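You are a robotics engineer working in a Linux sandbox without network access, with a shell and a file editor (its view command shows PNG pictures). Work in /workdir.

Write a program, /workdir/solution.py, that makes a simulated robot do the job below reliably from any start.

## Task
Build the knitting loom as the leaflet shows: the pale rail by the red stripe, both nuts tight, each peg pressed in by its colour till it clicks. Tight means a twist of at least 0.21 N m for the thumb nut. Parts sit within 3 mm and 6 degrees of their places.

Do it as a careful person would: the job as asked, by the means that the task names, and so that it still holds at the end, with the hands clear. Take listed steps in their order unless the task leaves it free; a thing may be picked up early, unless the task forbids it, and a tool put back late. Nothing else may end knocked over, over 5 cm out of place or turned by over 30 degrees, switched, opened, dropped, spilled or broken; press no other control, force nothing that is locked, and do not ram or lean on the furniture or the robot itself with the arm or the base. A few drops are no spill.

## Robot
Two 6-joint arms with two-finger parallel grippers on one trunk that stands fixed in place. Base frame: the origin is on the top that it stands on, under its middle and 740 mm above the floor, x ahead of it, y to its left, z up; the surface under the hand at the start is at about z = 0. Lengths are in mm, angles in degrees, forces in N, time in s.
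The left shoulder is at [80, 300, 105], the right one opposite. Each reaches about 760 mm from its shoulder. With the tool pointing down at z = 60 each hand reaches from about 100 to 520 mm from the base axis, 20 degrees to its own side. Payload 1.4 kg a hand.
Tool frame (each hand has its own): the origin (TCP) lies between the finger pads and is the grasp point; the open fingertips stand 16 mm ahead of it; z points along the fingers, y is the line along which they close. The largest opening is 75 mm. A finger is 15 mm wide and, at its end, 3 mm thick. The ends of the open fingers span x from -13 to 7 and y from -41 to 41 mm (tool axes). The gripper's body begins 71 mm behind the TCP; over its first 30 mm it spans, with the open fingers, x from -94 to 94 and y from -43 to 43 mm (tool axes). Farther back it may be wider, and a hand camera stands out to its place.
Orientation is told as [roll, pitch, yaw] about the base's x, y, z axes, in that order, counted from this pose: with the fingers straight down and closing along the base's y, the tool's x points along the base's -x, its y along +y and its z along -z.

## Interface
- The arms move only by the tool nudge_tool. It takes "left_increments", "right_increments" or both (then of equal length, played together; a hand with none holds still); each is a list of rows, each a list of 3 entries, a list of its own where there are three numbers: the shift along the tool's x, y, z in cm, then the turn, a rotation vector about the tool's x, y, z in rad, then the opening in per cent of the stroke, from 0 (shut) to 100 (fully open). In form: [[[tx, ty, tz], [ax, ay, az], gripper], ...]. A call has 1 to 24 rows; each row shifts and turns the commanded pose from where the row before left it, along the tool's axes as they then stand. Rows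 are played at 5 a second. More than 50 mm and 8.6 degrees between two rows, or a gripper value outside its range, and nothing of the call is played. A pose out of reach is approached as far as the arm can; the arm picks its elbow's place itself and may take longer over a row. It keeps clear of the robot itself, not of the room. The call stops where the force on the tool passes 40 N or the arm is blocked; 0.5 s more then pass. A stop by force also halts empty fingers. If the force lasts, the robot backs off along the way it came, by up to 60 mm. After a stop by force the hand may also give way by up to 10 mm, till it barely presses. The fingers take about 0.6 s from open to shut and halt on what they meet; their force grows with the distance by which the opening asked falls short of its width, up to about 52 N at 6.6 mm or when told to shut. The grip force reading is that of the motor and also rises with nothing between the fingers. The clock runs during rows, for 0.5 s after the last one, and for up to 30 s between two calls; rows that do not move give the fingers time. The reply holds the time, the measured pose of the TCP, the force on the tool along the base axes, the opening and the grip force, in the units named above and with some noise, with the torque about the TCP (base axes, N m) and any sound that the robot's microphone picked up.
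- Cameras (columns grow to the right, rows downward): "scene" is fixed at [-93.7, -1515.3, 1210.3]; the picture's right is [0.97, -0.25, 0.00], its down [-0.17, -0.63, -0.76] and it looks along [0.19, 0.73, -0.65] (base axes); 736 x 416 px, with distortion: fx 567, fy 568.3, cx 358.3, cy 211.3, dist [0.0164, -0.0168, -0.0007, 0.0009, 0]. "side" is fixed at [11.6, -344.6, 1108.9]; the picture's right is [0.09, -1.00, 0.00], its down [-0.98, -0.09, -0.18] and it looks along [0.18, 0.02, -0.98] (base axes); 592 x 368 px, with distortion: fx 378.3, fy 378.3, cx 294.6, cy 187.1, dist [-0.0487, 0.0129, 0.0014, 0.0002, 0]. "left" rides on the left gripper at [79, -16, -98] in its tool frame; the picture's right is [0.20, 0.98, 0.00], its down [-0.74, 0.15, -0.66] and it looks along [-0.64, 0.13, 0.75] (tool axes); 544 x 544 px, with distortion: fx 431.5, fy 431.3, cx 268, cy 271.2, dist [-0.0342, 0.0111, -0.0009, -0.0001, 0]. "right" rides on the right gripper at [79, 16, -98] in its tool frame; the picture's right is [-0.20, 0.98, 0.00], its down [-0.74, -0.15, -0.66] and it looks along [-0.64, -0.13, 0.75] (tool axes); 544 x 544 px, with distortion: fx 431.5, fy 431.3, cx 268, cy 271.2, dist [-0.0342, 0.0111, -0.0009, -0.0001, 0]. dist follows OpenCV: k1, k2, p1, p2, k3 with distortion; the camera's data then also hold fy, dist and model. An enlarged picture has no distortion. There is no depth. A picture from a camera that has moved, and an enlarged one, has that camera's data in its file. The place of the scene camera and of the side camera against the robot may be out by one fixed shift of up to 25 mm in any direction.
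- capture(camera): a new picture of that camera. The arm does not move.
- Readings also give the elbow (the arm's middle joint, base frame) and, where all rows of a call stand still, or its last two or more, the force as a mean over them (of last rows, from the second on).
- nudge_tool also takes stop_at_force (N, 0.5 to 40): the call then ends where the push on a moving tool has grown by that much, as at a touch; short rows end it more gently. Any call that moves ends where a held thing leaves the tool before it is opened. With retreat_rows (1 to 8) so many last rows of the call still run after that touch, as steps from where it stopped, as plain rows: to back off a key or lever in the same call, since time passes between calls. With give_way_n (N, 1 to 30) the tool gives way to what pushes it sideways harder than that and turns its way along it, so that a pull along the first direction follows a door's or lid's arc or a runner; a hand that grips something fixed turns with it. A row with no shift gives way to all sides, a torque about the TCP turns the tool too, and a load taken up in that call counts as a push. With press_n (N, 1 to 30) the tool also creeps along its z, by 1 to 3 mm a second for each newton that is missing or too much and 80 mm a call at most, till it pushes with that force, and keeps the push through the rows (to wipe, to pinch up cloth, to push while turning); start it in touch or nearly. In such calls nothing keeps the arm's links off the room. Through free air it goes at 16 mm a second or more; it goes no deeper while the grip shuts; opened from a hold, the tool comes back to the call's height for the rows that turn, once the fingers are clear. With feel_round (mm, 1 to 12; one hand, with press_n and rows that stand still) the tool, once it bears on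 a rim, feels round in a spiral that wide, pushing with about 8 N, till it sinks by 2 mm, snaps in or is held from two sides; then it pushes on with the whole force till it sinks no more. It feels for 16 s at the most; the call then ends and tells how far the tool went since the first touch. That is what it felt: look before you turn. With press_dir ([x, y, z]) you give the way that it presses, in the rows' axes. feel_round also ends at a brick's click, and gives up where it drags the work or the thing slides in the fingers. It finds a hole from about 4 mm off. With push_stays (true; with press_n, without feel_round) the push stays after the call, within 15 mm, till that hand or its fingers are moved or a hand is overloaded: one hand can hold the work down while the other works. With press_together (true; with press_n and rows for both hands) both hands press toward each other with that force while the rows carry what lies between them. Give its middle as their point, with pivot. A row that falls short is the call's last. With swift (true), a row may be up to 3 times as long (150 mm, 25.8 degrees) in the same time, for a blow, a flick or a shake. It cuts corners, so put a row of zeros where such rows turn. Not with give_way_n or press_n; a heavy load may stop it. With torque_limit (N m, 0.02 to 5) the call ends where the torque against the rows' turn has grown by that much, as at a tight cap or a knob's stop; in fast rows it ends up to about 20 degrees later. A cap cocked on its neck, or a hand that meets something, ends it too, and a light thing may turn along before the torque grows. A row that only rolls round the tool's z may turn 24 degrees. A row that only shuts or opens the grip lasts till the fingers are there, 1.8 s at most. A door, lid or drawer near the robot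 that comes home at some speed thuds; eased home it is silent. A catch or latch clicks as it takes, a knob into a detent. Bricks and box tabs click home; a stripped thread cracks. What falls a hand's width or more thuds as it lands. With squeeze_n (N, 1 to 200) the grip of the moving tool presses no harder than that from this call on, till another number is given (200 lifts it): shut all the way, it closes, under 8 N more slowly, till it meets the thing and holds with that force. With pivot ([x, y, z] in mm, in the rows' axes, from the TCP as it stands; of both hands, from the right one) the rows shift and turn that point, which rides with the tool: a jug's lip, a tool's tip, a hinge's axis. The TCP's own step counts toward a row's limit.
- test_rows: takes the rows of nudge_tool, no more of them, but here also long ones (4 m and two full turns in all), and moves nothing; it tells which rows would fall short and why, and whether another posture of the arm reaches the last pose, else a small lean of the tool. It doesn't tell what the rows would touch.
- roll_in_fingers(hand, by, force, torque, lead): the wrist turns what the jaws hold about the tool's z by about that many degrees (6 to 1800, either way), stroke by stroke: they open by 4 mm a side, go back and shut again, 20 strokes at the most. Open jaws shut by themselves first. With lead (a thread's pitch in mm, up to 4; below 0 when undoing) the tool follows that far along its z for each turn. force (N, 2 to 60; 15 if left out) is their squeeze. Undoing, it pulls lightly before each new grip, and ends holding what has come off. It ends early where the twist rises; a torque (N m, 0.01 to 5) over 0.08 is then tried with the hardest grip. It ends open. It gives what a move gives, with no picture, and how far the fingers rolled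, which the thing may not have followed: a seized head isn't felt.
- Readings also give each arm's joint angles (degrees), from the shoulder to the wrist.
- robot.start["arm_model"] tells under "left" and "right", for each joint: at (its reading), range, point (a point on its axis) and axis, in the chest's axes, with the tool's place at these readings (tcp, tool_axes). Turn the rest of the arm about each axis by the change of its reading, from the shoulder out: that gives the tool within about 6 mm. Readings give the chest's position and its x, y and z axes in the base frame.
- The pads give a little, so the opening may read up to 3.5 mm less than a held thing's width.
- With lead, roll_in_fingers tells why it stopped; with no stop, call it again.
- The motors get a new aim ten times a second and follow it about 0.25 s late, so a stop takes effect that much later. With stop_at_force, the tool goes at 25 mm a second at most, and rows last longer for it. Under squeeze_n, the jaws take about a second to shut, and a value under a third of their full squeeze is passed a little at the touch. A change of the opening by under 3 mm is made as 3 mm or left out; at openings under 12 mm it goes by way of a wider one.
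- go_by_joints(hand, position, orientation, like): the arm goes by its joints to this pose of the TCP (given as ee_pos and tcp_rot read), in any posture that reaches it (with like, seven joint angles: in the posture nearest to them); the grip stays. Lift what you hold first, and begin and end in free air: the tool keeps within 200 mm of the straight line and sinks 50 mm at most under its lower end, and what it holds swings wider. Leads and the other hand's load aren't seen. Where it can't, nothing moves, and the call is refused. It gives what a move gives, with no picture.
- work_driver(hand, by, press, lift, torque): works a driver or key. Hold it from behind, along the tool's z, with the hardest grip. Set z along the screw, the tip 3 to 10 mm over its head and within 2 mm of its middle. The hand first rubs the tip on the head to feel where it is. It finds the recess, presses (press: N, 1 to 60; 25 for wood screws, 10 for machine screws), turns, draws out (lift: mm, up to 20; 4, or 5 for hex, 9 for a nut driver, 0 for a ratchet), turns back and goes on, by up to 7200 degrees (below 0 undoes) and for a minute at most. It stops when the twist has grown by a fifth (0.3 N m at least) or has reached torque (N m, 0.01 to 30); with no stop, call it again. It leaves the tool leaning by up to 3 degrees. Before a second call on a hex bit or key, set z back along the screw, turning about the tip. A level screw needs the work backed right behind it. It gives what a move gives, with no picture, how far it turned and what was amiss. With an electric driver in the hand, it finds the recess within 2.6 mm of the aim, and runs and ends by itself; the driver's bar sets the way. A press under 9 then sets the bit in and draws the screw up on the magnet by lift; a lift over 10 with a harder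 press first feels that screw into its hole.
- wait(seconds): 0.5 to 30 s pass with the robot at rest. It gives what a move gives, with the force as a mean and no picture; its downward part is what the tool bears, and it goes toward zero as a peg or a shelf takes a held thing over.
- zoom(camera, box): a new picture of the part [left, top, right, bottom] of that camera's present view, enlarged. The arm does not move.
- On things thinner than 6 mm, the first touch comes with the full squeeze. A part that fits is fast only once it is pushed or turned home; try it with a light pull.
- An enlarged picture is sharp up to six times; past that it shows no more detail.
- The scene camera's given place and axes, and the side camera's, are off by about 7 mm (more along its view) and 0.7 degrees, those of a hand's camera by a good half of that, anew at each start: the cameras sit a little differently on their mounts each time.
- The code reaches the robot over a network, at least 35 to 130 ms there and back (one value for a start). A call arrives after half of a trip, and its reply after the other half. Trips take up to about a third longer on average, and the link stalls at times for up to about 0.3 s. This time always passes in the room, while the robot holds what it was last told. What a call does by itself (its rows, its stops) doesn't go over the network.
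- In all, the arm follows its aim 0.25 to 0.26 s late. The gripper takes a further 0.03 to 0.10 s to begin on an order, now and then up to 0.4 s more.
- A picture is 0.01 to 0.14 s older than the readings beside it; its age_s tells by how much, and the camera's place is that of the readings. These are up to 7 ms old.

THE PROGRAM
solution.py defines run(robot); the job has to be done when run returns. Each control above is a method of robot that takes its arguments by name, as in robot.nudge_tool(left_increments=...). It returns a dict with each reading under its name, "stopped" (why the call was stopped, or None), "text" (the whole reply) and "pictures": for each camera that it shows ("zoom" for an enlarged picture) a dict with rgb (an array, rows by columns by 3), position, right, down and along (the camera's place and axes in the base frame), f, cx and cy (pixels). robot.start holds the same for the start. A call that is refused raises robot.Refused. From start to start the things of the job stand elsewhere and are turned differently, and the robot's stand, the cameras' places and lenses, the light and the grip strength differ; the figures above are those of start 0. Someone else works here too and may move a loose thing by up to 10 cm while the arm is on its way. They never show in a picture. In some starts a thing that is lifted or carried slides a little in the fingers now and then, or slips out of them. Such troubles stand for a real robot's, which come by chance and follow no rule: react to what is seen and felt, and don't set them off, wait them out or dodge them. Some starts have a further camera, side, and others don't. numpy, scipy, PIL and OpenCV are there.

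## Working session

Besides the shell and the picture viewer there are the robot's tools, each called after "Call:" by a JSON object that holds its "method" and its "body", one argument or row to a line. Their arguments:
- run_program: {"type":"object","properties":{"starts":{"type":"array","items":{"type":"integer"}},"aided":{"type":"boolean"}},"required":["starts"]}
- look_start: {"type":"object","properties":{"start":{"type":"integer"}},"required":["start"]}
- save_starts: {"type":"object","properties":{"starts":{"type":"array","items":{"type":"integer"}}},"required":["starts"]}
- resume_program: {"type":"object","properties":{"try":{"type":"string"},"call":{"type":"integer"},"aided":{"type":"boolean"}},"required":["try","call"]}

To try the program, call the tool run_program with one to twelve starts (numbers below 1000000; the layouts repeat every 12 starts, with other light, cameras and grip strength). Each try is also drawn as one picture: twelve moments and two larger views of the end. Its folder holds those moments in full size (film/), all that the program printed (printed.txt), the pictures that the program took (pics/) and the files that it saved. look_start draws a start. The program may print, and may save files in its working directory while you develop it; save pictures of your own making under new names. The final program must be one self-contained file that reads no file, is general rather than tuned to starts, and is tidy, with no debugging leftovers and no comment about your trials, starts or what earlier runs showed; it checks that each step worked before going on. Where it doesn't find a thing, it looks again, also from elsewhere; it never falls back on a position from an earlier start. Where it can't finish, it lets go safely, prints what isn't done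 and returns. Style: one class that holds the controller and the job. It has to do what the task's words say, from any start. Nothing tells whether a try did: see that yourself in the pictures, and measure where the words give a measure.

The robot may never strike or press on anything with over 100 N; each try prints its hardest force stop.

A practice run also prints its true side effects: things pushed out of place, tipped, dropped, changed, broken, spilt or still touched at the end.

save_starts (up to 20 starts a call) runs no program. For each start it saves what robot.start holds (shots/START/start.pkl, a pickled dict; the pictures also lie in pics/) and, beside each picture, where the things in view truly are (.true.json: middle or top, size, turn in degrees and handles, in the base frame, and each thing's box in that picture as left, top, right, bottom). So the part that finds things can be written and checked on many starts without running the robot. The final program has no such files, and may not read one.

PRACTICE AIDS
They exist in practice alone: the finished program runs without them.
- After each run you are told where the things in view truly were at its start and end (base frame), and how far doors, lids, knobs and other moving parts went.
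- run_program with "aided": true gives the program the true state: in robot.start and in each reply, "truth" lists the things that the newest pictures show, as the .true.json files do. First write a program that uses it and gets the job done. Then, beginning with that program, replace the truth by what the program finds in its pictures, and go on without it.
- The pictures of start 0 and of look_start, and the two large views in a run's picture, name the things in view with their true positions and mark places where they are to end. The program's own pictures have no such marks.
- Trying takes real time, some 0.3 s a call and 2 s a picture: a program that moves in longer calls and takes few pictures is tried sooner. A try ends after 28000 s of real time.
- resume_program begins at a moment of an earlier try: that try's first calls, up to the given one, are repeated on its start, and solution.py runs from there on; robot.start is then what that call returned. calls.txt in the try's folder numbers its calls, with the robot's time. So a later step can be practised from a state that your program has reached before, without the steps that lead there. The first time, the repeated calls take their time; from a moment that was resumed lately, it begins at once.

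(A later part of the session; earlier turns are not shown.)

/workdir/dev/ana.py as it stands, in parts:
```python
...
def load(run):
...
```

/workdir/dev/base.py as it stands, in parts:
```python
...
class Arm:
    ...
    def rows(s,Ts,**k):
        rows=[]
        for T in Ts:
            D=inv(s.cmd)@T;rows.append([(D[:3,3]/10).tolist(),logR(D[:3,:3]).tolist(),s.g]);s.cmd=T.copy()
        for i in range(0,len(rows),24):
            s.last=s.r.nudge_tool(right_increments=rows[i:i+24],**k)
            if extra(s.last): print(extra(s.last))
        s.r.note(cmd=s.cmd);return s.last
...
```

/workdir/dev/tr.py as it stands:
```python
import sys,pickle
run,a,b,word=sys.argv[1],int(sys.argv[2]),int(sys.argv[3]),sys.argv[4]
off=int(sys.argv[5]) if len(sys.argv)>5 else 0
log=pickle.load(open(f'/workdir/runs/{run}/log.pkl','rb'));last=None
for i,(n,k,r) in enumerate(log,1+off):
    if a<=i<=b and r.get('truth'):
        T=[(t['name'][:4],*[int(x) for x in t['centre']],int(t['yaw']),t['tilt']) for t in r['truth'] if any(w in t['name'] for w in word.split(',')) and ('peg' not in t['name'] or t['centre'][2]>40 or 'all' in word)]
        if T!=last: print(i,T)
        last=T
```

```bash
cd /workdir && python3 - <<'P'
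import numpy as np
np.set_printoptions(precision=1,suppress=True,linewidth=200)
for s in (0,3,7,5):
    r=np.load(f'runs/019_start{s}/rows.npy')
    print(s)
    for x in r: print(int(x[0]),x[1:3],x[9:12],round(x[12],1),'|',x[13:16],round(x[16],1))
P
```

```text
0
6 [-0.9  0.6] [-1.1  0.7 13.1] 1.0 | [0.1 0.2 9. ] 1.8
6 [1.3 0.1] [ 1.7 -0.2 12.9] 2.3 | [ 1.5 -0.2 11.3] 13.3
6 [-1.3 -0.6] [ 0.1  0.9 13.6] 1.9 | [-0.8  0.4  9.1] 2.0
6 [-0.9  1.4] [-0.5  1.6 13.6] 1.4 | [-0.1  1.2 11.6] 12.6
6 [-0.5  1.2] [-0.2  2.3 12.9] 1.8 | [0.1 1.8 9.8] 2.5
6 [0.2 0. ] [ 0.3  0.5 13.8] 0.3 | [ 0.2  1.  10.8] 1.4
8 [1.5 0.4] [ 1.9  0.2 13.3] 2.0 | [0.8 0.7 9.3] 0.9
8 [ 0.8 -1.5] [ 0.4 -2.4 13.5] 2.5 | [ 0.4 -1.9 12. ] 7.2
8 [-1.5 -0.1] [-1.4 -0.2 12.8] 0.4 | [-1.8 -0.4 12.3] 7.9
8 [ 0.3 -1.4] [-0.3 -1.4 13.4] 0.9 | [ 0.5 -1.4  9.1] 2.3
8 [-1.2 -0.1] [-1.4  0.4 13. ] 2.3 | [-0.   0.3  9.3] 1.5
8 [-0.9  1.5] [-1.4  1.6 13.5] 2.2 | [-0.6  2.4 11.5] 9.7
10 [ 1.5 -1.5] [ 2.  -0.7 12.4] 0.5 | [ 1.  -1.2 11.6] 9.2
10 [1.4 0.3] [ 1.1  0.8 12.5] 1.7 | [1.1 0.8 9.3] 2.0
10 [ 1.2 -0.1] [ 1.6  0.3 13. ] 1.7 | [ 0.9  0.1 10.2] 2.6
10 [-1.5 -1.3] [-0.5 -1.5 12.2] 2.1 | [-0.4 -1.  10.1] 2.3
10 [0.8 0.6] [ 0.4  0.7 13.4] 1.2 | [ 0.7  0.5 10.8] 2.0
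10 [-0.8  0.2] [-0.8  0.2 12.2] 1.1 | [-1.5  0.1 11.6] 11.6
15 [ 0.9 -1.3] [ 0.3 -1.6 13.3] 1.3 | [ 1.  -1.8 11.9] 11.7
15 [ 0.1 -0.7] [ 0.4 -0.3 12.7] 2.3 | [ 0.6 -0.4  9.9] 5.4
15 [0.3 1.3] [-0.1  0.6 13.4] 1.9 | [-0.2  0.5 10.1] 4.2
15 [-0.9 -1.3] [-0.2  0.  13.9] 2.1 | [-0.3 -0.5 10. ] 4.6
15 [-0.9  1.1] [-0.8  0.1 13.2] 1.1 | [-1.1  0.6 10.4] 4.8
15 [-1.   1.6] [-0.9  2.  13. ] 1.1 | [-1.   1.2 10.6] 3.8
13 [-0.8  1.1] [-1.2  0.6 13.6] 2.0 | [-0.1  0.6 10.4] 4.6
13 [ 1.6 -0.4] [ 1.9  0.3 12.3] 0.7 | [ 1.9  0.  10.8] 5.1
13 [ 0.7 -0.1] [ 0.4  0.5 14. ] 2.4 | [ 0.6 -0.1 10.4] 4.8
13 [-0.5  1.1] [-0.1  1.  12.8] 2.3 | [ 0.4  1.  10.6] 5.0
13 [1.1 0.8] [ 0.8  0.4 13.3] 1.5 | [ 2.3  1.  10.7] 5.0
13 [-0.1 -1. ] [ 0.5  0.1 13.6] 1.0 | [ 1.   0.1 11. ] 4.4
11 [-0.8 -0.9] [-1.7 -1.  13.3] 1.2 | [-1.4 -1.  12.8] 15.7
11 [ 0. -1.] [ 0.1 -0.1 12.6] 2.7 | [ 0.5 -0.7 10.6] 6.4
11 [-0.9  0.6] [ 0.1  0.7 12.7] 2.5 | [ 0.5  0.7 10.7] 5.6
11 [1.4 0.2] [ 0.8  1.1 13.4] 1.7 | [ 1.   0.9 10.9] 5.3
11 [-0.4 -1.1] [ 0.5 -1.2 14.4] 0.5 | [ 0.4 -1.1 11.2] 4.4
11 [ 0.4 -0.2] [ 0.9 -0.9 13.6] 1.6 | [ 1.1 -0.9 10. ] 7.5
3
6 [-0.1 -0.8] [-0.6 -0.7 13. ] 2.0 | [-0.  -0.9  9. ] 1.9
6 [ 0.2 -0.4] [-0.4 -0.  13.6] 2.2 | [ 0.2 -0.2  9.1] 2.4
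6 [-0.5 -0.5] [-0.6 -1.2 12.8] 1.9 | [-0.3 -0.9  8.9] 1.3
6 [1.5 0.4] [ 1.6  0.6 12.9] 2.7 | [ 0.9  1.  11.5] 2.5
6 [ 1.3 -0.4] [ 0.8  0.1 13.4] 2.5 | [0.3 0.5 9.3] 1.8
6 [ 0.6 -1.3] [ 1.2 -1.  12.8] 1.6 | [ 0.5 -1.2 11.9] 10.9
8 [-0.4 -1.5] [-0.2 -1.4 12.8] 2.4 | [-0.9 -1.5 10.7] 2.6
8 [-0.1  0.2] [ 0.2  0.1 12.6] 2.0 | [-0.1 -0.2  8.6] 0.9
8 [0.4 0. ] [-0.3 -0.2 13.6] 3.0 | [0.4 0.  9.8] 2.0
8 [-1.2 -1.3] [-1.6 -1.6 13.5] 1.4 | [-1.1 -1.4 11. ] 2.7
8 [ 0.  -1.5] [-0.7 -1.9 12.6] 1.8 | [-0.1 -1.   8.7] 2.1
8 [0.2 0.5] [-0.2  0.5 13.2] 1.5 | [-0.6  0.6 10.4] 1.8
10 [1.3 0.8] [ 1.7  0.2 13.1] 0.9 | [ 0.6  0.6 10.6] 2.2
10 [-1.5  0.7] [-1.9  1.6 12.9] 1.6 | [-1.1  0.9  9.7] 1.7
10 [ 0.  -1.5] [-0.3 -1.5 13.2] 1.9 | [ 0.4 -1.9 11.5] 7.4
10 [-1.3 -1.5] [-1.3 -2.5 13.5] 1.7 | [-1.3 -1.9 11.4] 10.0
10 [-1.3 -1.1] [-1.8 -1.  12.9] 3.0 | [-0.8 -0.7  9.3] 1.6
10 [0.3 0.5] [-0.3  1.6 12.7] 1.8 | [-0.2  1.5 11.4] 11.0
15 [1.4 1.2] [ 0.5  0.9 14.3] 1.5 | [0.9 0.3 9.3] 4.6
15 [-0.6 -1.1] [-0.1 -1.5 13.2] 2.4 | [-0.3 -1.6 12.6] 12.3
15 [-0.2  0.4] [-0.4  0.  12.9] 2.2 | [ 0.3  0.1 10.2] 3.6
15 [ 0.2 -0.9] [ 0.2 -0.6 12.3] 1.1 | [-0.1  0.  10.1] 4.9
15 [0.6 1. ] [-0.1  0.3 13.6] 1.4 | [ 0.7 -0.  10. ] 4.5
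15 [-0.8  1.6] [-0.7  1.7 13.6] 2.5 | [ 0.   1.2 10.5] 5.0
13 [ 0.7 -0.8] [ 0.6 -0.9 12.9] 3.2 | [ 0.7 -0.1 10. ] 5.5
13 [-0.6 -0.3] [-0.  -0.8 13.3] 0.6 | [ 0.3 -0.2 11.1] 3.5
13 [ 0.5 -1.4] [ 0.4 -1.4 13.5] 4.6 | [ 0.9 -1.4 12.8] 19.6
13 [1.4 0.5] [ 1.7  0.9 13.1] 1.9 | [ 1.3  0.5 10.4] 4.6
13 [ 0.5 -0. ] [ 0.   0.3 13.2] 1.4 | [ 0.5  0.6 10.8] 5.0
13 [0.5 1.2] [ 1.   1.6 13.1] 2.5 | [ 0.6  1.3 10.1] 5.9
11 [-0.3 -0.6] [-0.1 -0.1 13.2] 2.8 | [ 0.7  0.3 10.2] 5.5
11 [0.7 0.8] [ 0.5  1.1 13.9] 1.8 | [ 0.6  0.5 10.1] 6.5
11 [1.3 1.4] [ 1.8  2.3 13.5] 7.9 | [ 2.2  1.9 12.7] 17.6
11 [ 0.6 -0.9] [ 0.5 -1.  13.6] 1.5 | [ 0.9 -0.1  9.8] 5.2
11 [-0.9  1. ] [ 0.1  1.6 13. ] 1.8 | [ 0.4  0.6 10.3] 5.0
11 [-0.3  0.8] [ 0.5 -0.1 12.5] 1.7 | [ 0.1  0.3 10.5] 5.2
7
6 [-0.1 -0.8] [ 0.3 -0.3 13.3] 2.2 | [ 0.6 -0.2  8.6] 1.5
6 [ 0.2 -0.4] [ 1.1 -0.  12.8] 2.6 | [-0.3 -0.7 10.5] 1.3
6 [-0.5 -0.5] [ 0.1 -1.5 12.4] 2.4 | [-0.4 -0.7 11.2] 1.9
6 [1.5 0.4] [ 1.1  1.5 13.1] 1.6 | [ 1.6  1.1 11.6] 9.6
6 [ 1.3 -0.4] [ 1.6 -0.7 13.9] 1.6 | [ 1.6 -0.5 11.5] 8.5
6 [ 0.6 -1.3] [-0.  -2.2 14.2] 1.3 | [ 0.3 -1.  10. ] 2.7
8 [-0.4 -1.5] [-0.1 -1.8 14.2] 1.4 | [ 0.2 -1.   8.8] 1.7
8 [-0.1  0.2] [-0.3  0.2 13.3] 2.7 | [ 0.3 -0.3 10.2] 1.8
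8 [0.4 0. ] [ 0.2  0.1 11.9] 1.4 | [ 0.3 -0.8  9.4] 1.6
8 [-1.2 -1.3] [-1.7 -0.9 13.6] 2.1 | [-1.2 -1.8 11.6] 9.8
8 [ 0.  -1.5] [-0.2 -2.4 12.8] 1.8 | [ 0.3 -2.1 11.3] 11.8
8 [0.2 0.5] [-0.5 -0.5 13.3] 1.8 | [ 0.3 -0.8  9.4] 1.2
10 [1.3 0.8] [ 3.6  1.7 12. ] 2.7 | [ 1.6  2.  11.6] 3.0
10 [-1.5  0.7] [-2.1  0.9 13.1] 1.0 | [-1.5  0.6 11.6] 9.6
10 [ 0.  -1.5] [-0.3 -1.6 12.9] 1.0 | [-0.3 -1.6 10.7] 2.5
10 [-1.3 -1.5] [-2.7 -1.2 13.7] 1.2 | [-1.9 -1.  11.6] 7.0
10 [-1.3 -1.1] [-1.7 -1.3 12.7] 1.7 | [-1.3 -1.  11.8] 9.1
10 [0.3 0.5] [ 0.8  0.4 12.3] 2.0 | [0.8 0.4 8.9] 1.5
15 [1.4 1.2] [ 0.8  1.7 13.3] 2.4 | [ 1.7  1.7 11.5] 14.6
15 [-0.6 -1.1] [-1.6 -0.7 14.7] 2.5 | [ 0.6 -0.8 10.6] 1.9
15 [-0.2  0.4] [-0.6  0.4 12.3] 1.8 | [-0.4  0.3 10.7] 1.4
15 [ 0.2 -0.9] [ 0.1 -0.9 13.5] 2.0 | [ 0.  -0.5  9.5] 3.1
15 [0.6 1. ] [ 0.4  1.3 13.2] 3.1 | [ 1.2  1.4 11.4] 9.3
15 [-0.8  1.6] [-0.3  1.7 12.6] 1.7 | [-0.8  1.9 11.6] 8.5
13 [ 0.7 -0.8] [ 0.6 -1.2 12.3] 1.8 | [ 0.2 -0.8 10.1] 3.4
13 [-0.6 -0.3] [-1.2 -0.2 13. ] 1.2 | [-1.1 -0.5 12.1] 10.8
13 [ 0.5 -1.4] [-0.6 -2.  14.1] 2.3 | [ 0.2 -1.2 11.5] 2.3
13 [1.4 0.5] [ 1.4  0.5 13.4] 1.9 | [ 1.  -0.4 10.5] 3.6
13 [ 0.5 -0. ] [-0.3 -0.4 13.6] 3.1 | [ 0.4 -0.1 10.1] 4.3
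13 [0.5 1.2] [-0.2  1.3 13.5] 1.5 | [ 0.   2.1 12.5] 15.5
11 [-0.3 -0.6] [-0.3 -0.6 13. ] 1.0 | [-0.  -0.4 10.4] 3.7
11 [0.7 0.8] [ 1.   0.2 14.1] 1.3 | [ 0.3  0.1 11. ] 2.0
11 [1.3 1.4] [ 1.9  2.  13.6] 1.0 | [ 1.7  2.  12.9] 16.4
11 [ 0.6 -0.9] [ 0.  -0.8 13.3] 1.9 | [ 0.5 -1.2 11.1] 3.0
11 [-0.9  1. ] [ 0.1 -0.1 11.9] 1.1 | [0.5 0.1 9.8] 5.5
11 [-0.3  0.8] [ 0.4 -0.  13.2] 1.0 | [ 0.2  0.5 10. ] 5.3
5
6 [-0.9  0.6] [-1.2  0.3 12.6] 1.5 | [-0.7  0.2 10.3] 2.2
6 [1.3 0.1] [ 1.2  0.1 13.1] 1.1 | [ 2.1 -0.2 10.3] 4.2
6 [-1.3 -0.6] [-1.  -1.  13.1] 1.3 | [-0.7 -1.   9.4] 1.6
6 [-0.9  1.4] [-1.3  2.  12.5] 2.0 | [-0.9  1.4 10.3] 8.2
6 [-0.5  1.2] [ 0.2  1.5 12.9] 2.1 | [-1.3  1.4 11.5] 1.4
6 [0.2 0. ] [ 0.2 -0.2 13.2] 1.7 | [ 0.3 -0.1  8.5] 1.7
8 [1.5 0.4] [ 0.8 -0.5 13.7] 2.5 | [ 1.5  0.1 10.3] 4.5
8 [ 0.8 -1.5] [ 1.2 -2.3 12.3] 2.1 | [ 0.6 -2.  10.1] 3.3
8 [-1.5 -0.1] [-2.6  0.1 14.1] 2.5 | [-1.3 -0.7 10. ] 2.7
8 [ 0.3 -1.4] [ 0.2 -1.4 12.8] 2.2 | [-0.4 -0.9  9.7] 1.9
8 [-1.2 -0.1] [-1.4  0.6 13. ] 2.0 | [-0.5  0.3  9.6] 1.0
8 [-0.9  1.5] [-0.4  1.8 12.4] 2.6 | [-2.1  2.2 11.1] 2.4
10 [ 1.5 -1.5] [ 2.4 -1.7 12.3] 0.2 | [ 1.8 -1.4 10. ] 2.2
10 [1.4 0.3] [ 1.8  0.5 12. ] 2.2 | [ 1.6  1.  10. ] 5.6
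10 [ 1.2 -0.1] [ 2.  -0.6 12.1] 1.8 | [ 1.2  0.1 10.2] 3.2
10 [-1.5 -1.3] [-1.9 -1.3 12.9] 2.4 | [-1.9 -1.4 10.1] 2.1
10 [0.8 0.6] [ 1.   1.  11.8] 1.5 | [-0.  1. 11.] 1.8
10 [-0.8  0.2] [-1.7 -0.4 13.7] 2.2 | [-0.8 -0.   9.5] 2.1
15 [ 0.9 -1.3] [ 1.3 -1.  13.6] 0.3 | [ 0.3 -0.6 10.1] 2.3
15 [ 0.1 -0.7] [-0.4 -0.7 13.5] 2.1 | [-0.2 -0.7 10.4] 3.1
15 [0.3 1.3] [ 1.2  1.6 13.2] 2.2 | [ 0.2  1.1 10.3] 4.4
15 [-0.9 -1.3] [-0.1 -1.3 12.1] 1.6 | [ 0.1 -1.4 10.8] 3.6
15 [-0.9  1.1] [-1.   1.2 13. ] 1.8 | [-0.2  0.7 10.2] 4.6
15 [-1.   1.6] [-1.   1.1 13.3] 1.4 | [-1.4  1.3 12.4] 12.4
13 [-0.8  1.1] [-0.1  0.9 13.2] 1.6 | [ 0.4  0.6 10.3] 5.6
13 [ 1.6 -0.4] [ 1.3 -0.6 12.6] 1.7 | [ 1.3 -0.4 11.2] 4.7
13 [ 0.7 -0.1] [ 1.  -0.6 13.5] 2.2 | [ 1.1  0.2 10.9] 4.9
13 [-0.5  1.1] [-0.9  1.  14. ] 3.6 | [-0.2  1.3 13.2] 19.4
13 [1.1 0.8] [ 1.5  0.7 12.8] 2.5 | [ 1.4  1.2 10.1] 5.9
13 [-0.1 -1. ] [ 0.5 -1.7 14.4] 4.0 | [ 0.9 -2.3 12.8] 21.5
11 [-0.8 -0.9] [ 0.1 -0.7 12.8] 3.3 | [ 0.8 -0.9  9.8] 4.5
11 [ 0. -1.] [ 0.4 -1.4 13.3] 2.6 | [ 0.5 -1.1  9.9] 5.1
11 [-0.9  0.6] [ 0.  -0.4 12.7] 2.4 | [ 0.  -0.1 10.1] 3.1
11 [1.4 0.2] [ 0.6  0.3 12.3] 1.3 | [ 0.5  0.5 10.4] 1.7
11 [-0.4 -1.1] [-0.1 -0.7 13.7] 1.1 | [-0.2 -1.2  9.8] 5.8
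11 [ 0.4 -0.2] [ 1.8 -0.3 12.6] 2.6 | [ 0.9 -0.3 10.7] 5.3
```

```bash
cd /workdir && for s in 0 7 3 5; do echo == $s; python3 dev/tr.py 019_start$s 0 2000 pale | head -12; grep -E "hover|'?in |down|left" runs/019_start$s/notes.txt | head -12; done; grep -h surprise runs/019_start*/notes.txt | awk '{print $4,$5,int($6)}' | sort | awk '{k=$1" "$2; a[k]=a[k]" "$3} END{for(k in a) print k":"a[k]}' | cut -c1-400
```

```text
== 0
1 [('pale', 386, -237, 11, -91, 0)]
58 [('pale', 386, -237, 40, -90, 0)]
60 [('pale', 248, -248, 96, -92, 1)]
62 [('pale', 246, -250, 85, -93, 1)]
63 [('pale', 247, -250, 85, -93, 1)]
66 [('pale', 246, -252, 85, -93, 0)]
67 [('pale', 248, -251, 85, -93, 0)]
69 [('pale', 247, -251, 79, -93, 0)]
70 [('pale', 246, -252, 77, -93, 0)]
71 [('pale', 247, -251, 70, -93, 0)]
72 [('pale', 247, -251, 45, -93, 0)]
265 [('pale', 247, -250, 49, -93, 1)]
[65 t101] hover [-1.04  0.52 40.05  0.09  0.4  -0.19]
[71 t112] in [ 0.25  0.36 25.21  0.09 -0.11  0.05] [0.2, 0.1, 0.8]
[72 t114] down [ 0.42 -0.08 -0.05  0.08 -0.02  0.05] [-1.1, 0.0, 6.1]
[75 t116] left True [ 0.26 -0.13 -0.12  0.13 -0.04  0.16]
[95 t149] hover [-1.05 -0.65 38.7  -0.02  0.41 -0.11]
[100 t157] in [ 0.04  0.01 24.29  0.26  0.12  0.1 ] [-0.7, -0.1, 0.2]
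[101 t159] down [ 0.33 -0.19 -0.32 -0.03  0.01  0.02] [1.0, 2.3, 8.9]
[104 t161] left True [ 0.11 -0.28  0.11  0.2  -0.07  0.06]
== 7
1 [('pale', 379, -235, 11, -90, 0)]
57 [('pale', 380, -235, 11, -91, 0)]
58 [('pale', 380, -234, 41, -91, 0)]
60 [('pale', 238, -265, 98, -86, 1)]
62 [('pale', 233, -268, 84, -87, 0)]
63 [('pale', 234, -267, 85, -87, 0)]
66 [('pale', 234, -266, 84, -87, 0)]
67 [('pale', 233, -266, 80, -87, 0)]
68 [('pale', 233, -266, 77, -87, 0)]
69 [('pale', 233, -266, 69, -87, 0)]
70 [('pale', 233, -267, 45, -87, 0)]
263 [('pale', 233, -266, 45, -87, 0)]
[65 t102] hover [ 0.91  0.81 40.   -0.22 -0.02 -0.03]
[69 t108] in [-0.21 -0.2  23.9  -0.04 -0.2   0.17] [2.2, 0.8, 1.0]
[70 t110] down [ 0.27 -0.65  0.12 -0.05 -0.28  0.08] [2.9, 2.2, 15.0]
[73 t112] left True [ 0.02 -0.26  0.26  0.24 -0.12  0.08]
[90 t131] hover [-1.1   0.1  39.79 -0.13  0.42  0.17]
[94 t137] in [-1.71 -0.38 23.94  0.06 -0.07  0.34] [0.8, -1.5, 1.6]
[95 t139] down [-0.49 -0.4  -0.05  0.07 -0.18  0.13] [3.0, 3.1, 14.1]
[98 t141] left True [-0.37 -0.21  0.43  0.13 -0.19  0.01]
== 3
1 [('pale', 379, -322, 11, -92, 0)]
57 [('pale', 378, -322, 11, -92, 0)]
58 [('pale', 379, -323, 41, -92, 0)]
59 [('pale', 378, -323, 41, -92, 0)]
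60 [('pale', 249, -261, 152, 53, 19)]
61 [('pale', 237, -253, 99, 90, 0)]
63 [('pale', 238, -252, 85, 92, 0)]
64 [('pale', 238, -252, 85, 91, 0)]
68 [('pale', 237, -254, 84, 91, 0)]
69 [('pale', 237, -253, 85, 91, 0)]
70 [('pale', 238, -253, 85, 91, 0)]
71 [('pale', 237, -253, 81, 91, 0)]
[66 t109] hover [-1.18  0.75 40.36  0.31  0.47  0.32]
[73 t122] in [-0.09  0.28 24.    0.01 -0.02  0.01] [0.5, 0.9, 0.9]
[74 t124] down [ 0.43 -0.39 -0.06 -0.08 -0.02  0.01] [0.9, 2.0, 9.7]
[77 t126] left True [-0.01 -0.32  0.42  0.2  -0.12  0.06]
[100 t166] hover [-1.24 -0.05 38.13 -0.04  0.63 -0.11]
[107 t178] in [-0.17 -0.29 24.21 -0.13 -0.07  0.04] [0.6, 0.2, 1.8]
[108 t180] down [-0.11 -0.54 -0.28 -0.23 -0.06  0.03] [1.6, 1.7, 10.4]
[111 t182] left True [ 0.31 -0.42  0.27  0.26 -0.02  0.03]
== 5
1 [('pale', 381, -245, 11, -93, 0)]
58 [('pale', 382, -244, 40, -93, 0)]
59 [('pale', 381, -244, 40, -93, 0)]
60 [('pale', 246, -257, 98, -89, 1)]
62 [('pale', 242, -258, 84, -90, 0)]
63 [('pale', 243, -257, 84, -90, 1)]
66 [('pale', 244, -257, 85, -90, 0)]
67 [('pale', 243, -258, 81, -90, 0)]
68 [('pale', 242, -258, 77, -90, 0)]
69 [('pale', 243, -258, 68, -90, 0)]
70 [('pale', 242, -258, 45, -90, 0)]
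268 [('pale', 243, -258, 45, -90, 0)]
[65 t106] hover [ 0.08 -0.35 39.68  0.2   0.34  0.09]
[69 t112] in [ 0.36  0.36 23.48 -0.27 -0.07 -0.05] [-0.7, 0.8, 0.2]
[70 t114] down [ 0.67 -0.8  -0.18 -0.15 -0.26  0.13] [0.5, 0.6, 15.2]
[73 t116] left True [ 0.48 -0.31 -0.02  0.38 -0.1  -0.03]
[92 t146] hover [-1.3   0.65 39.84 -0.03  0.41  0.  ]
[96 t152] in [-1.05 -0.26 23.26  0.07  0.21  0.22] [-0.1, 0.0, 0.9]
[97 t154] down [-0.33 -0.36 -0.33 -0.03  0.1   0.04] [1.1, 1.0, 11.3]
[100 t157] left True [-0.03 -0.32  0.38  0.2  -0.18  0.02]
stand table: 12 13 16 23
orange hand: 13
teal table: 12
dark table: 14 17 25 31 36 36 40
nut table: 12
dark stand: 12 12 13 13 15 16 16 26
pale table: 37 43 52 65
pale stand: 12 13 14 14 14 15 16 20 22 25 29 30 38 47
holder table: 26 41
```

```bash
cd /workdir && for s in 0 3; do echo == $s; grep -E "surprise|pick" runs/019_start$s/notes.txt | cut -c1-130; grep TRY runs/019_start$s/notes.txt | cut -c1-20 | awk 'NR%6==1'; done; python3 dev/tr.py 019_start0 105 2000 peg | head -5;  grep -h 'swivel' runs/018_start{0,3,7}/notes.txt
```

```text
== 0
[48 t57] pick pale [ 363.78 -242.21   11.02] namespace(spot=(0, 0, 9.5), heading=0, width=26, lean=0, opening=40, direct=True, cos
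[50 t84] surprise stand table 12.89 113 0.96 [ 3.05 -0.2  -0.51 -0.06 -0.41 -0.1 ]
[50 t84] surprise pale table 52.74 234 1.0 [-1.61  0.48 -0.78  0.09  0.06  0.02]
[50 t84] surprise dark table 36.22 223 1.0 [-1.36  0.61 -1.34  0.18  0.11  0.07]
[50 t84] surprise nut table 12.17 47 0.98 [-1.18  0.31  0.33  0.01  0.02  0.8 ]
[59 t94] surprise stand table 23.05 137 0.83 [ 0.64 -0.23  0.56  0.29 -0.08  0.71]
[75 t116] pick dark [ 445.57 -275.42   10.98] namespace(spot=(0, 0, 9.5), heading=180, width=26, lean=0, opening=40, direct=True, 
[104 t161] pick orange [ 217.57 -511.34   33.98] namespace(spot=array([ 0.,  0., 51.]), heading=280, width=16, lean=8, opening=30,
[107 t167] surprise holder table 41.96 199 1.0 [ 0.61 -0.56  0.04 -0.05  0.02  0.28]
[141 t211] surprise dark stand 26.27 275 0.83 [ 0.77  0.21  0.09 -0.03 -0.04 -0.19]
[293 t386] surprise pale stand 29.76 265 0.98 [ 0.6   0.49  0.35  0.07  0.1  -0.16]
[126 t195] TRY 6 [-0
[173 t252] TRY 8 [1.
[214 t295] TRY 10 [ 
[257 t344] TRY 15 [ 
[304 t403] TRY 13 [-
[355 t471] TRY 11 [-
== 3
[48 t57] pick pale [ 384.63 -314.88   11.01] namespace(spot=(0, 0, 9.5), heading=180, width=26, lean=0, opening=40, direct=True, c
[50 t85] surprise pale table 65.29 251 1.0 [-1.97  0.07 -0.46 -0.02  0.06  0.09]
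[54 t89] surprise dark table 36.46 30 1.0 [-1.31  0.31 -0.86 -0.03  0.06 -0.16]
[77 t126] pick dark [ 471.29 -133.05   11.  ] namespace(spot=(0, 0, 9.5), heading=180, width=26, lean=0, opening=40, direct=True, 
[111 t182] pick orange [ 294.73 -459.44   34.56] namespace(spot=array([ 0.,  0., 51.]), heading=300, width=16, lean=8, opening=30,
[114 t188] surprise holder table 26.1 209 1.0 [ 0.58 -0.44 -0.15 -0.12  0.18  0.34]
[114 t188] surprise teal table 12.98 48 0.98 [ 0.48  0.39  0.07  0.02  0.01 -0.1 ]
[152 t231] surprise dark stand 15.46 226 0.81 [-0.   -1.26 -0.17 -0.06  0.15 -0.32]
[169 t251] surprise pale stand 15.64 71 1.0 [-0.76  0.83  0.32  0.03  0.05  0.36]
[252 t336] surprise dark stand 12.43 135 0.94 [ 0.64 -0.12 -0.17  0.03 -0.01  0.04]
[258 t343] surprise dark stand 16.24 119 0.8 [ 0.65 -0.31  0.1   0.08 -0.02 -0.05]
[264 t349] surprise pale stand 14.23 209 0.97 [0.24 0.55 0.28 0.03 0.06 0.06]
[264 t349] surprise dark stand 13.18 122 0.83 [ 0.49 -0.16  0.22 -0.03  0.   -0.03]
[270 t355] surprise pale stand 13.39 206 0.94 [ 0.53  0.09 -0.03 -0.02 -0.1   0.1 ]
[276 t361] surprise pale stand 16.26 204 0.97 [ 0.53  0.28  0.1  -0.03 -0.09  0.08]
[289 t376] surprise pale stand 14.27 272 0.99 [ 0.18  0.58  0.33 -0.02  0.1   0.06]
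[294 t382] surprise pale stand 12.32 284 1.0 [ 0.36  0.35 -0.1   0.01 -0.05  0.06]
[301 t391] surprise pale stand 30.93 271 1.0 [ 0.72  0.55  0.3   0.14 -0.04 -0.08]
[132 t212] TRY 6 [-0
[174 t256] TRY 8 [-0
[215 t299] TRY 10 [1
[256 t342] TRY 15 [1
[299 t390] TRY 13 [ 
[341 t436] TRY 11 [-
105 []
115 [('oran', 242, -505, 63, 90, 2)]
116 [('oran', 241, -504, 63, 90, 1)]
117 [('oran', 307, -174, 108, -153, 1)]
119 [('oran', 304, -175, 92, -153, 1)]
[561 t828] swivel [80.  0.  0.] [-2.14 -0.38  9.53] [-1.   -0.01 -0.05]
[570 t839] swivelled 14.5 [-2.43 -0.35 10.32] [-0.12 -0.06 -0.99]
[709 t1042] swivel [60.  0.  0.] [-1.56 -0.57  9.28] [-1.   -0.03 -0.05]
[718 t1053] swivelled 14.6 [-1.36 -0.72  9.77] [ 0.03 -0.05 -1.  ]
[534 t778] swivel [80.  0.  0.] [ 1.42  0.1  12.67] [-1.   -0.04 -0.01]
[617 t924] swivel [80.  0.  0.] [ 0.52 -0.1   8.81] [-1.   -0.04 -0.05]
[626 t935] swivelled 14.6 [ 0.37 -0.06  9.21] [-0.08 -0.01 -1.  ]Exception ignored on flushing sys.stdout:
BrokenPipeError: [Errno 32] Broken pipe
```

```bash
cd /workdir && f=$(grep -l '534 t778' runs/018_start*/notes.txt); echo $f; grep -B6 -A14 '534 t778' $f | cut -c1-170; grep -A7 '617 t924' runs/018_start*/notes.txt -h | cut -c1-150; grep -h '!!' runs/018_start*/notes.txt | cut -d' ' -f3- | cut -c1-200 | sed 's/[0-9.]\+/N/g' | sort | uniq -c
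```

```text
runs/018_start7/notes.txt
[520 t754] == peg 2 of the dark rail
[520 t754] == peg 3 of the dark rail
[520 t754] pick teal [ 205.23 -554.19    6.89] namespace(spot=array([ 0.,  0., 51.]), heading=0, width=16, lean=0, opening=30, direct=True, cost=np.float64(0.0))
[529 t769] at grip [-0.42 -0.19  0.51 -0.03  0.03 -0.  ] [-0.8, 0.2, 1.9]
[532 t772] held 14.9 [ 0.93  0.08 13.21] [-1.   -0.05  0.01]
[532 t772] == peg 3 of the dark rail
[534 t778] swivel [80.  0.  0.] [ 1.42  0.1  12.67] [-1.   -0.04 -0.01]
[537 t783]  sw [ 0.84  0.5   0.62  0.4  -0.01  0.28] 15.1 [4.8, -0.6, 0.5]
[538 t784]  sw [ 4.65 -0.08 -1.57  0.15 -1.01  0.29] 15.1 [-0.1, 1.1, -8.5]
[539 t786] !! nudge_tool ['stopped in row 3 (right hand): the held thing left the tool; the commanded pose is now the measured one']
[539 t786] TROUBLE stopped in row 3 (right hand): the held thing left the tool; the commanded pose is now the measured one
[551 t810] == peg 3 of the dark rail
[551 t810] pick teal [ 335.54 -301.48    6.85] namespace(spot=array([ 0.,  0., 51.]), heading=0, width=16, lean=0, opening=30, direct=True, cost=np.float64(0.0))
[559 t825] at grip [-5.37  2.89  0.94  1.01  1.21  0.04] [0.2, 1.1, 2.5]
[560 t827] TROUBLE the fingers missed a teal part
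[563 t831] == peg 3 of the dark rail
[563 t831] pick teal [ 335.56 -299.31    7.07] namespace(spot=array([ 0.,  0., 51.]), heading=0, width=16, lean=0, opening=30, direct=True, cost=np.float64(0.0))
[578 t859] TROUBLE a teal part was not where it had been
[580 t862] == peg 3 of the dark rail
[580 t862] pick teal [ 359.98 -517.76    6.63] namespace(spot=array([ 0.,  0., 34.]), heading=180, width=12.5, lean=0, opening=26.5, direct=False, cost=np.float64(0.0))
[590 t878] at grip [-0.53  1.08 -0.15  0.02  0.12  0.18] [-0.6, 0.7, 3.5]
[617 t924] swivel [80.  0.  0.] [ 0.52 -0.1   8.81] [-1.   -0.04 -0.05]
[620 t929]  sw [-1.27  1.24 -0.68  0.25  0.07  0.22] 15.1 [4.4, 0.8, 0.0]
[621 t930]  sw [ 3.18  0.28 -0.16  0.33 -0.82  0.04] 15.1 [4.7, 0.1, -1.1]
[622 t932]  sw [ 3.92  0.07 -2.11  0.32 -0.73  0.05] 15.4 [0.9, 0.0, -2.8]
[623 t933]  sw [ 2.78  0.73 -1.84  0.25 -1.15  0.15] 15.4 [5.2, 0.1, 0.0]
[624 t934]  sw [-0.52  1.15 -0.33  0.4  -0.32  0.36] 15.1 [-4.9, -0.8, -2.0]
[626 t935] swivelled 14.6 [ 0.37 -0.06  9.21] [-0.08 -0.01 -1.  ]
[626 t935] == peg 3 of the dark rail
     12 !! nudge_tool ['heard: pop', 'stops so far: N, the hardest at N N']
      7 !! nudge_tool ['heard: pop']
     10 !! nudge_tool ['heard: snap', 'stops so far: N, the hardest at N N']
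      9 !! nudge_tool ['heard: snap']
      2 !! nudge_tool ['stopped in row N (right hand): the held thing left the tool; the commanded pose is now the measured one']
     12 !! nudge_tool ['stops so far: N, the hardest at N N', 'stopped in row N (right hand): the force on the tool passed its limit at N N (the readings are from after the stop); the commanded pose is now 
    167 !! nudge_tool ['stops so far: N, the hardest at N N']
```

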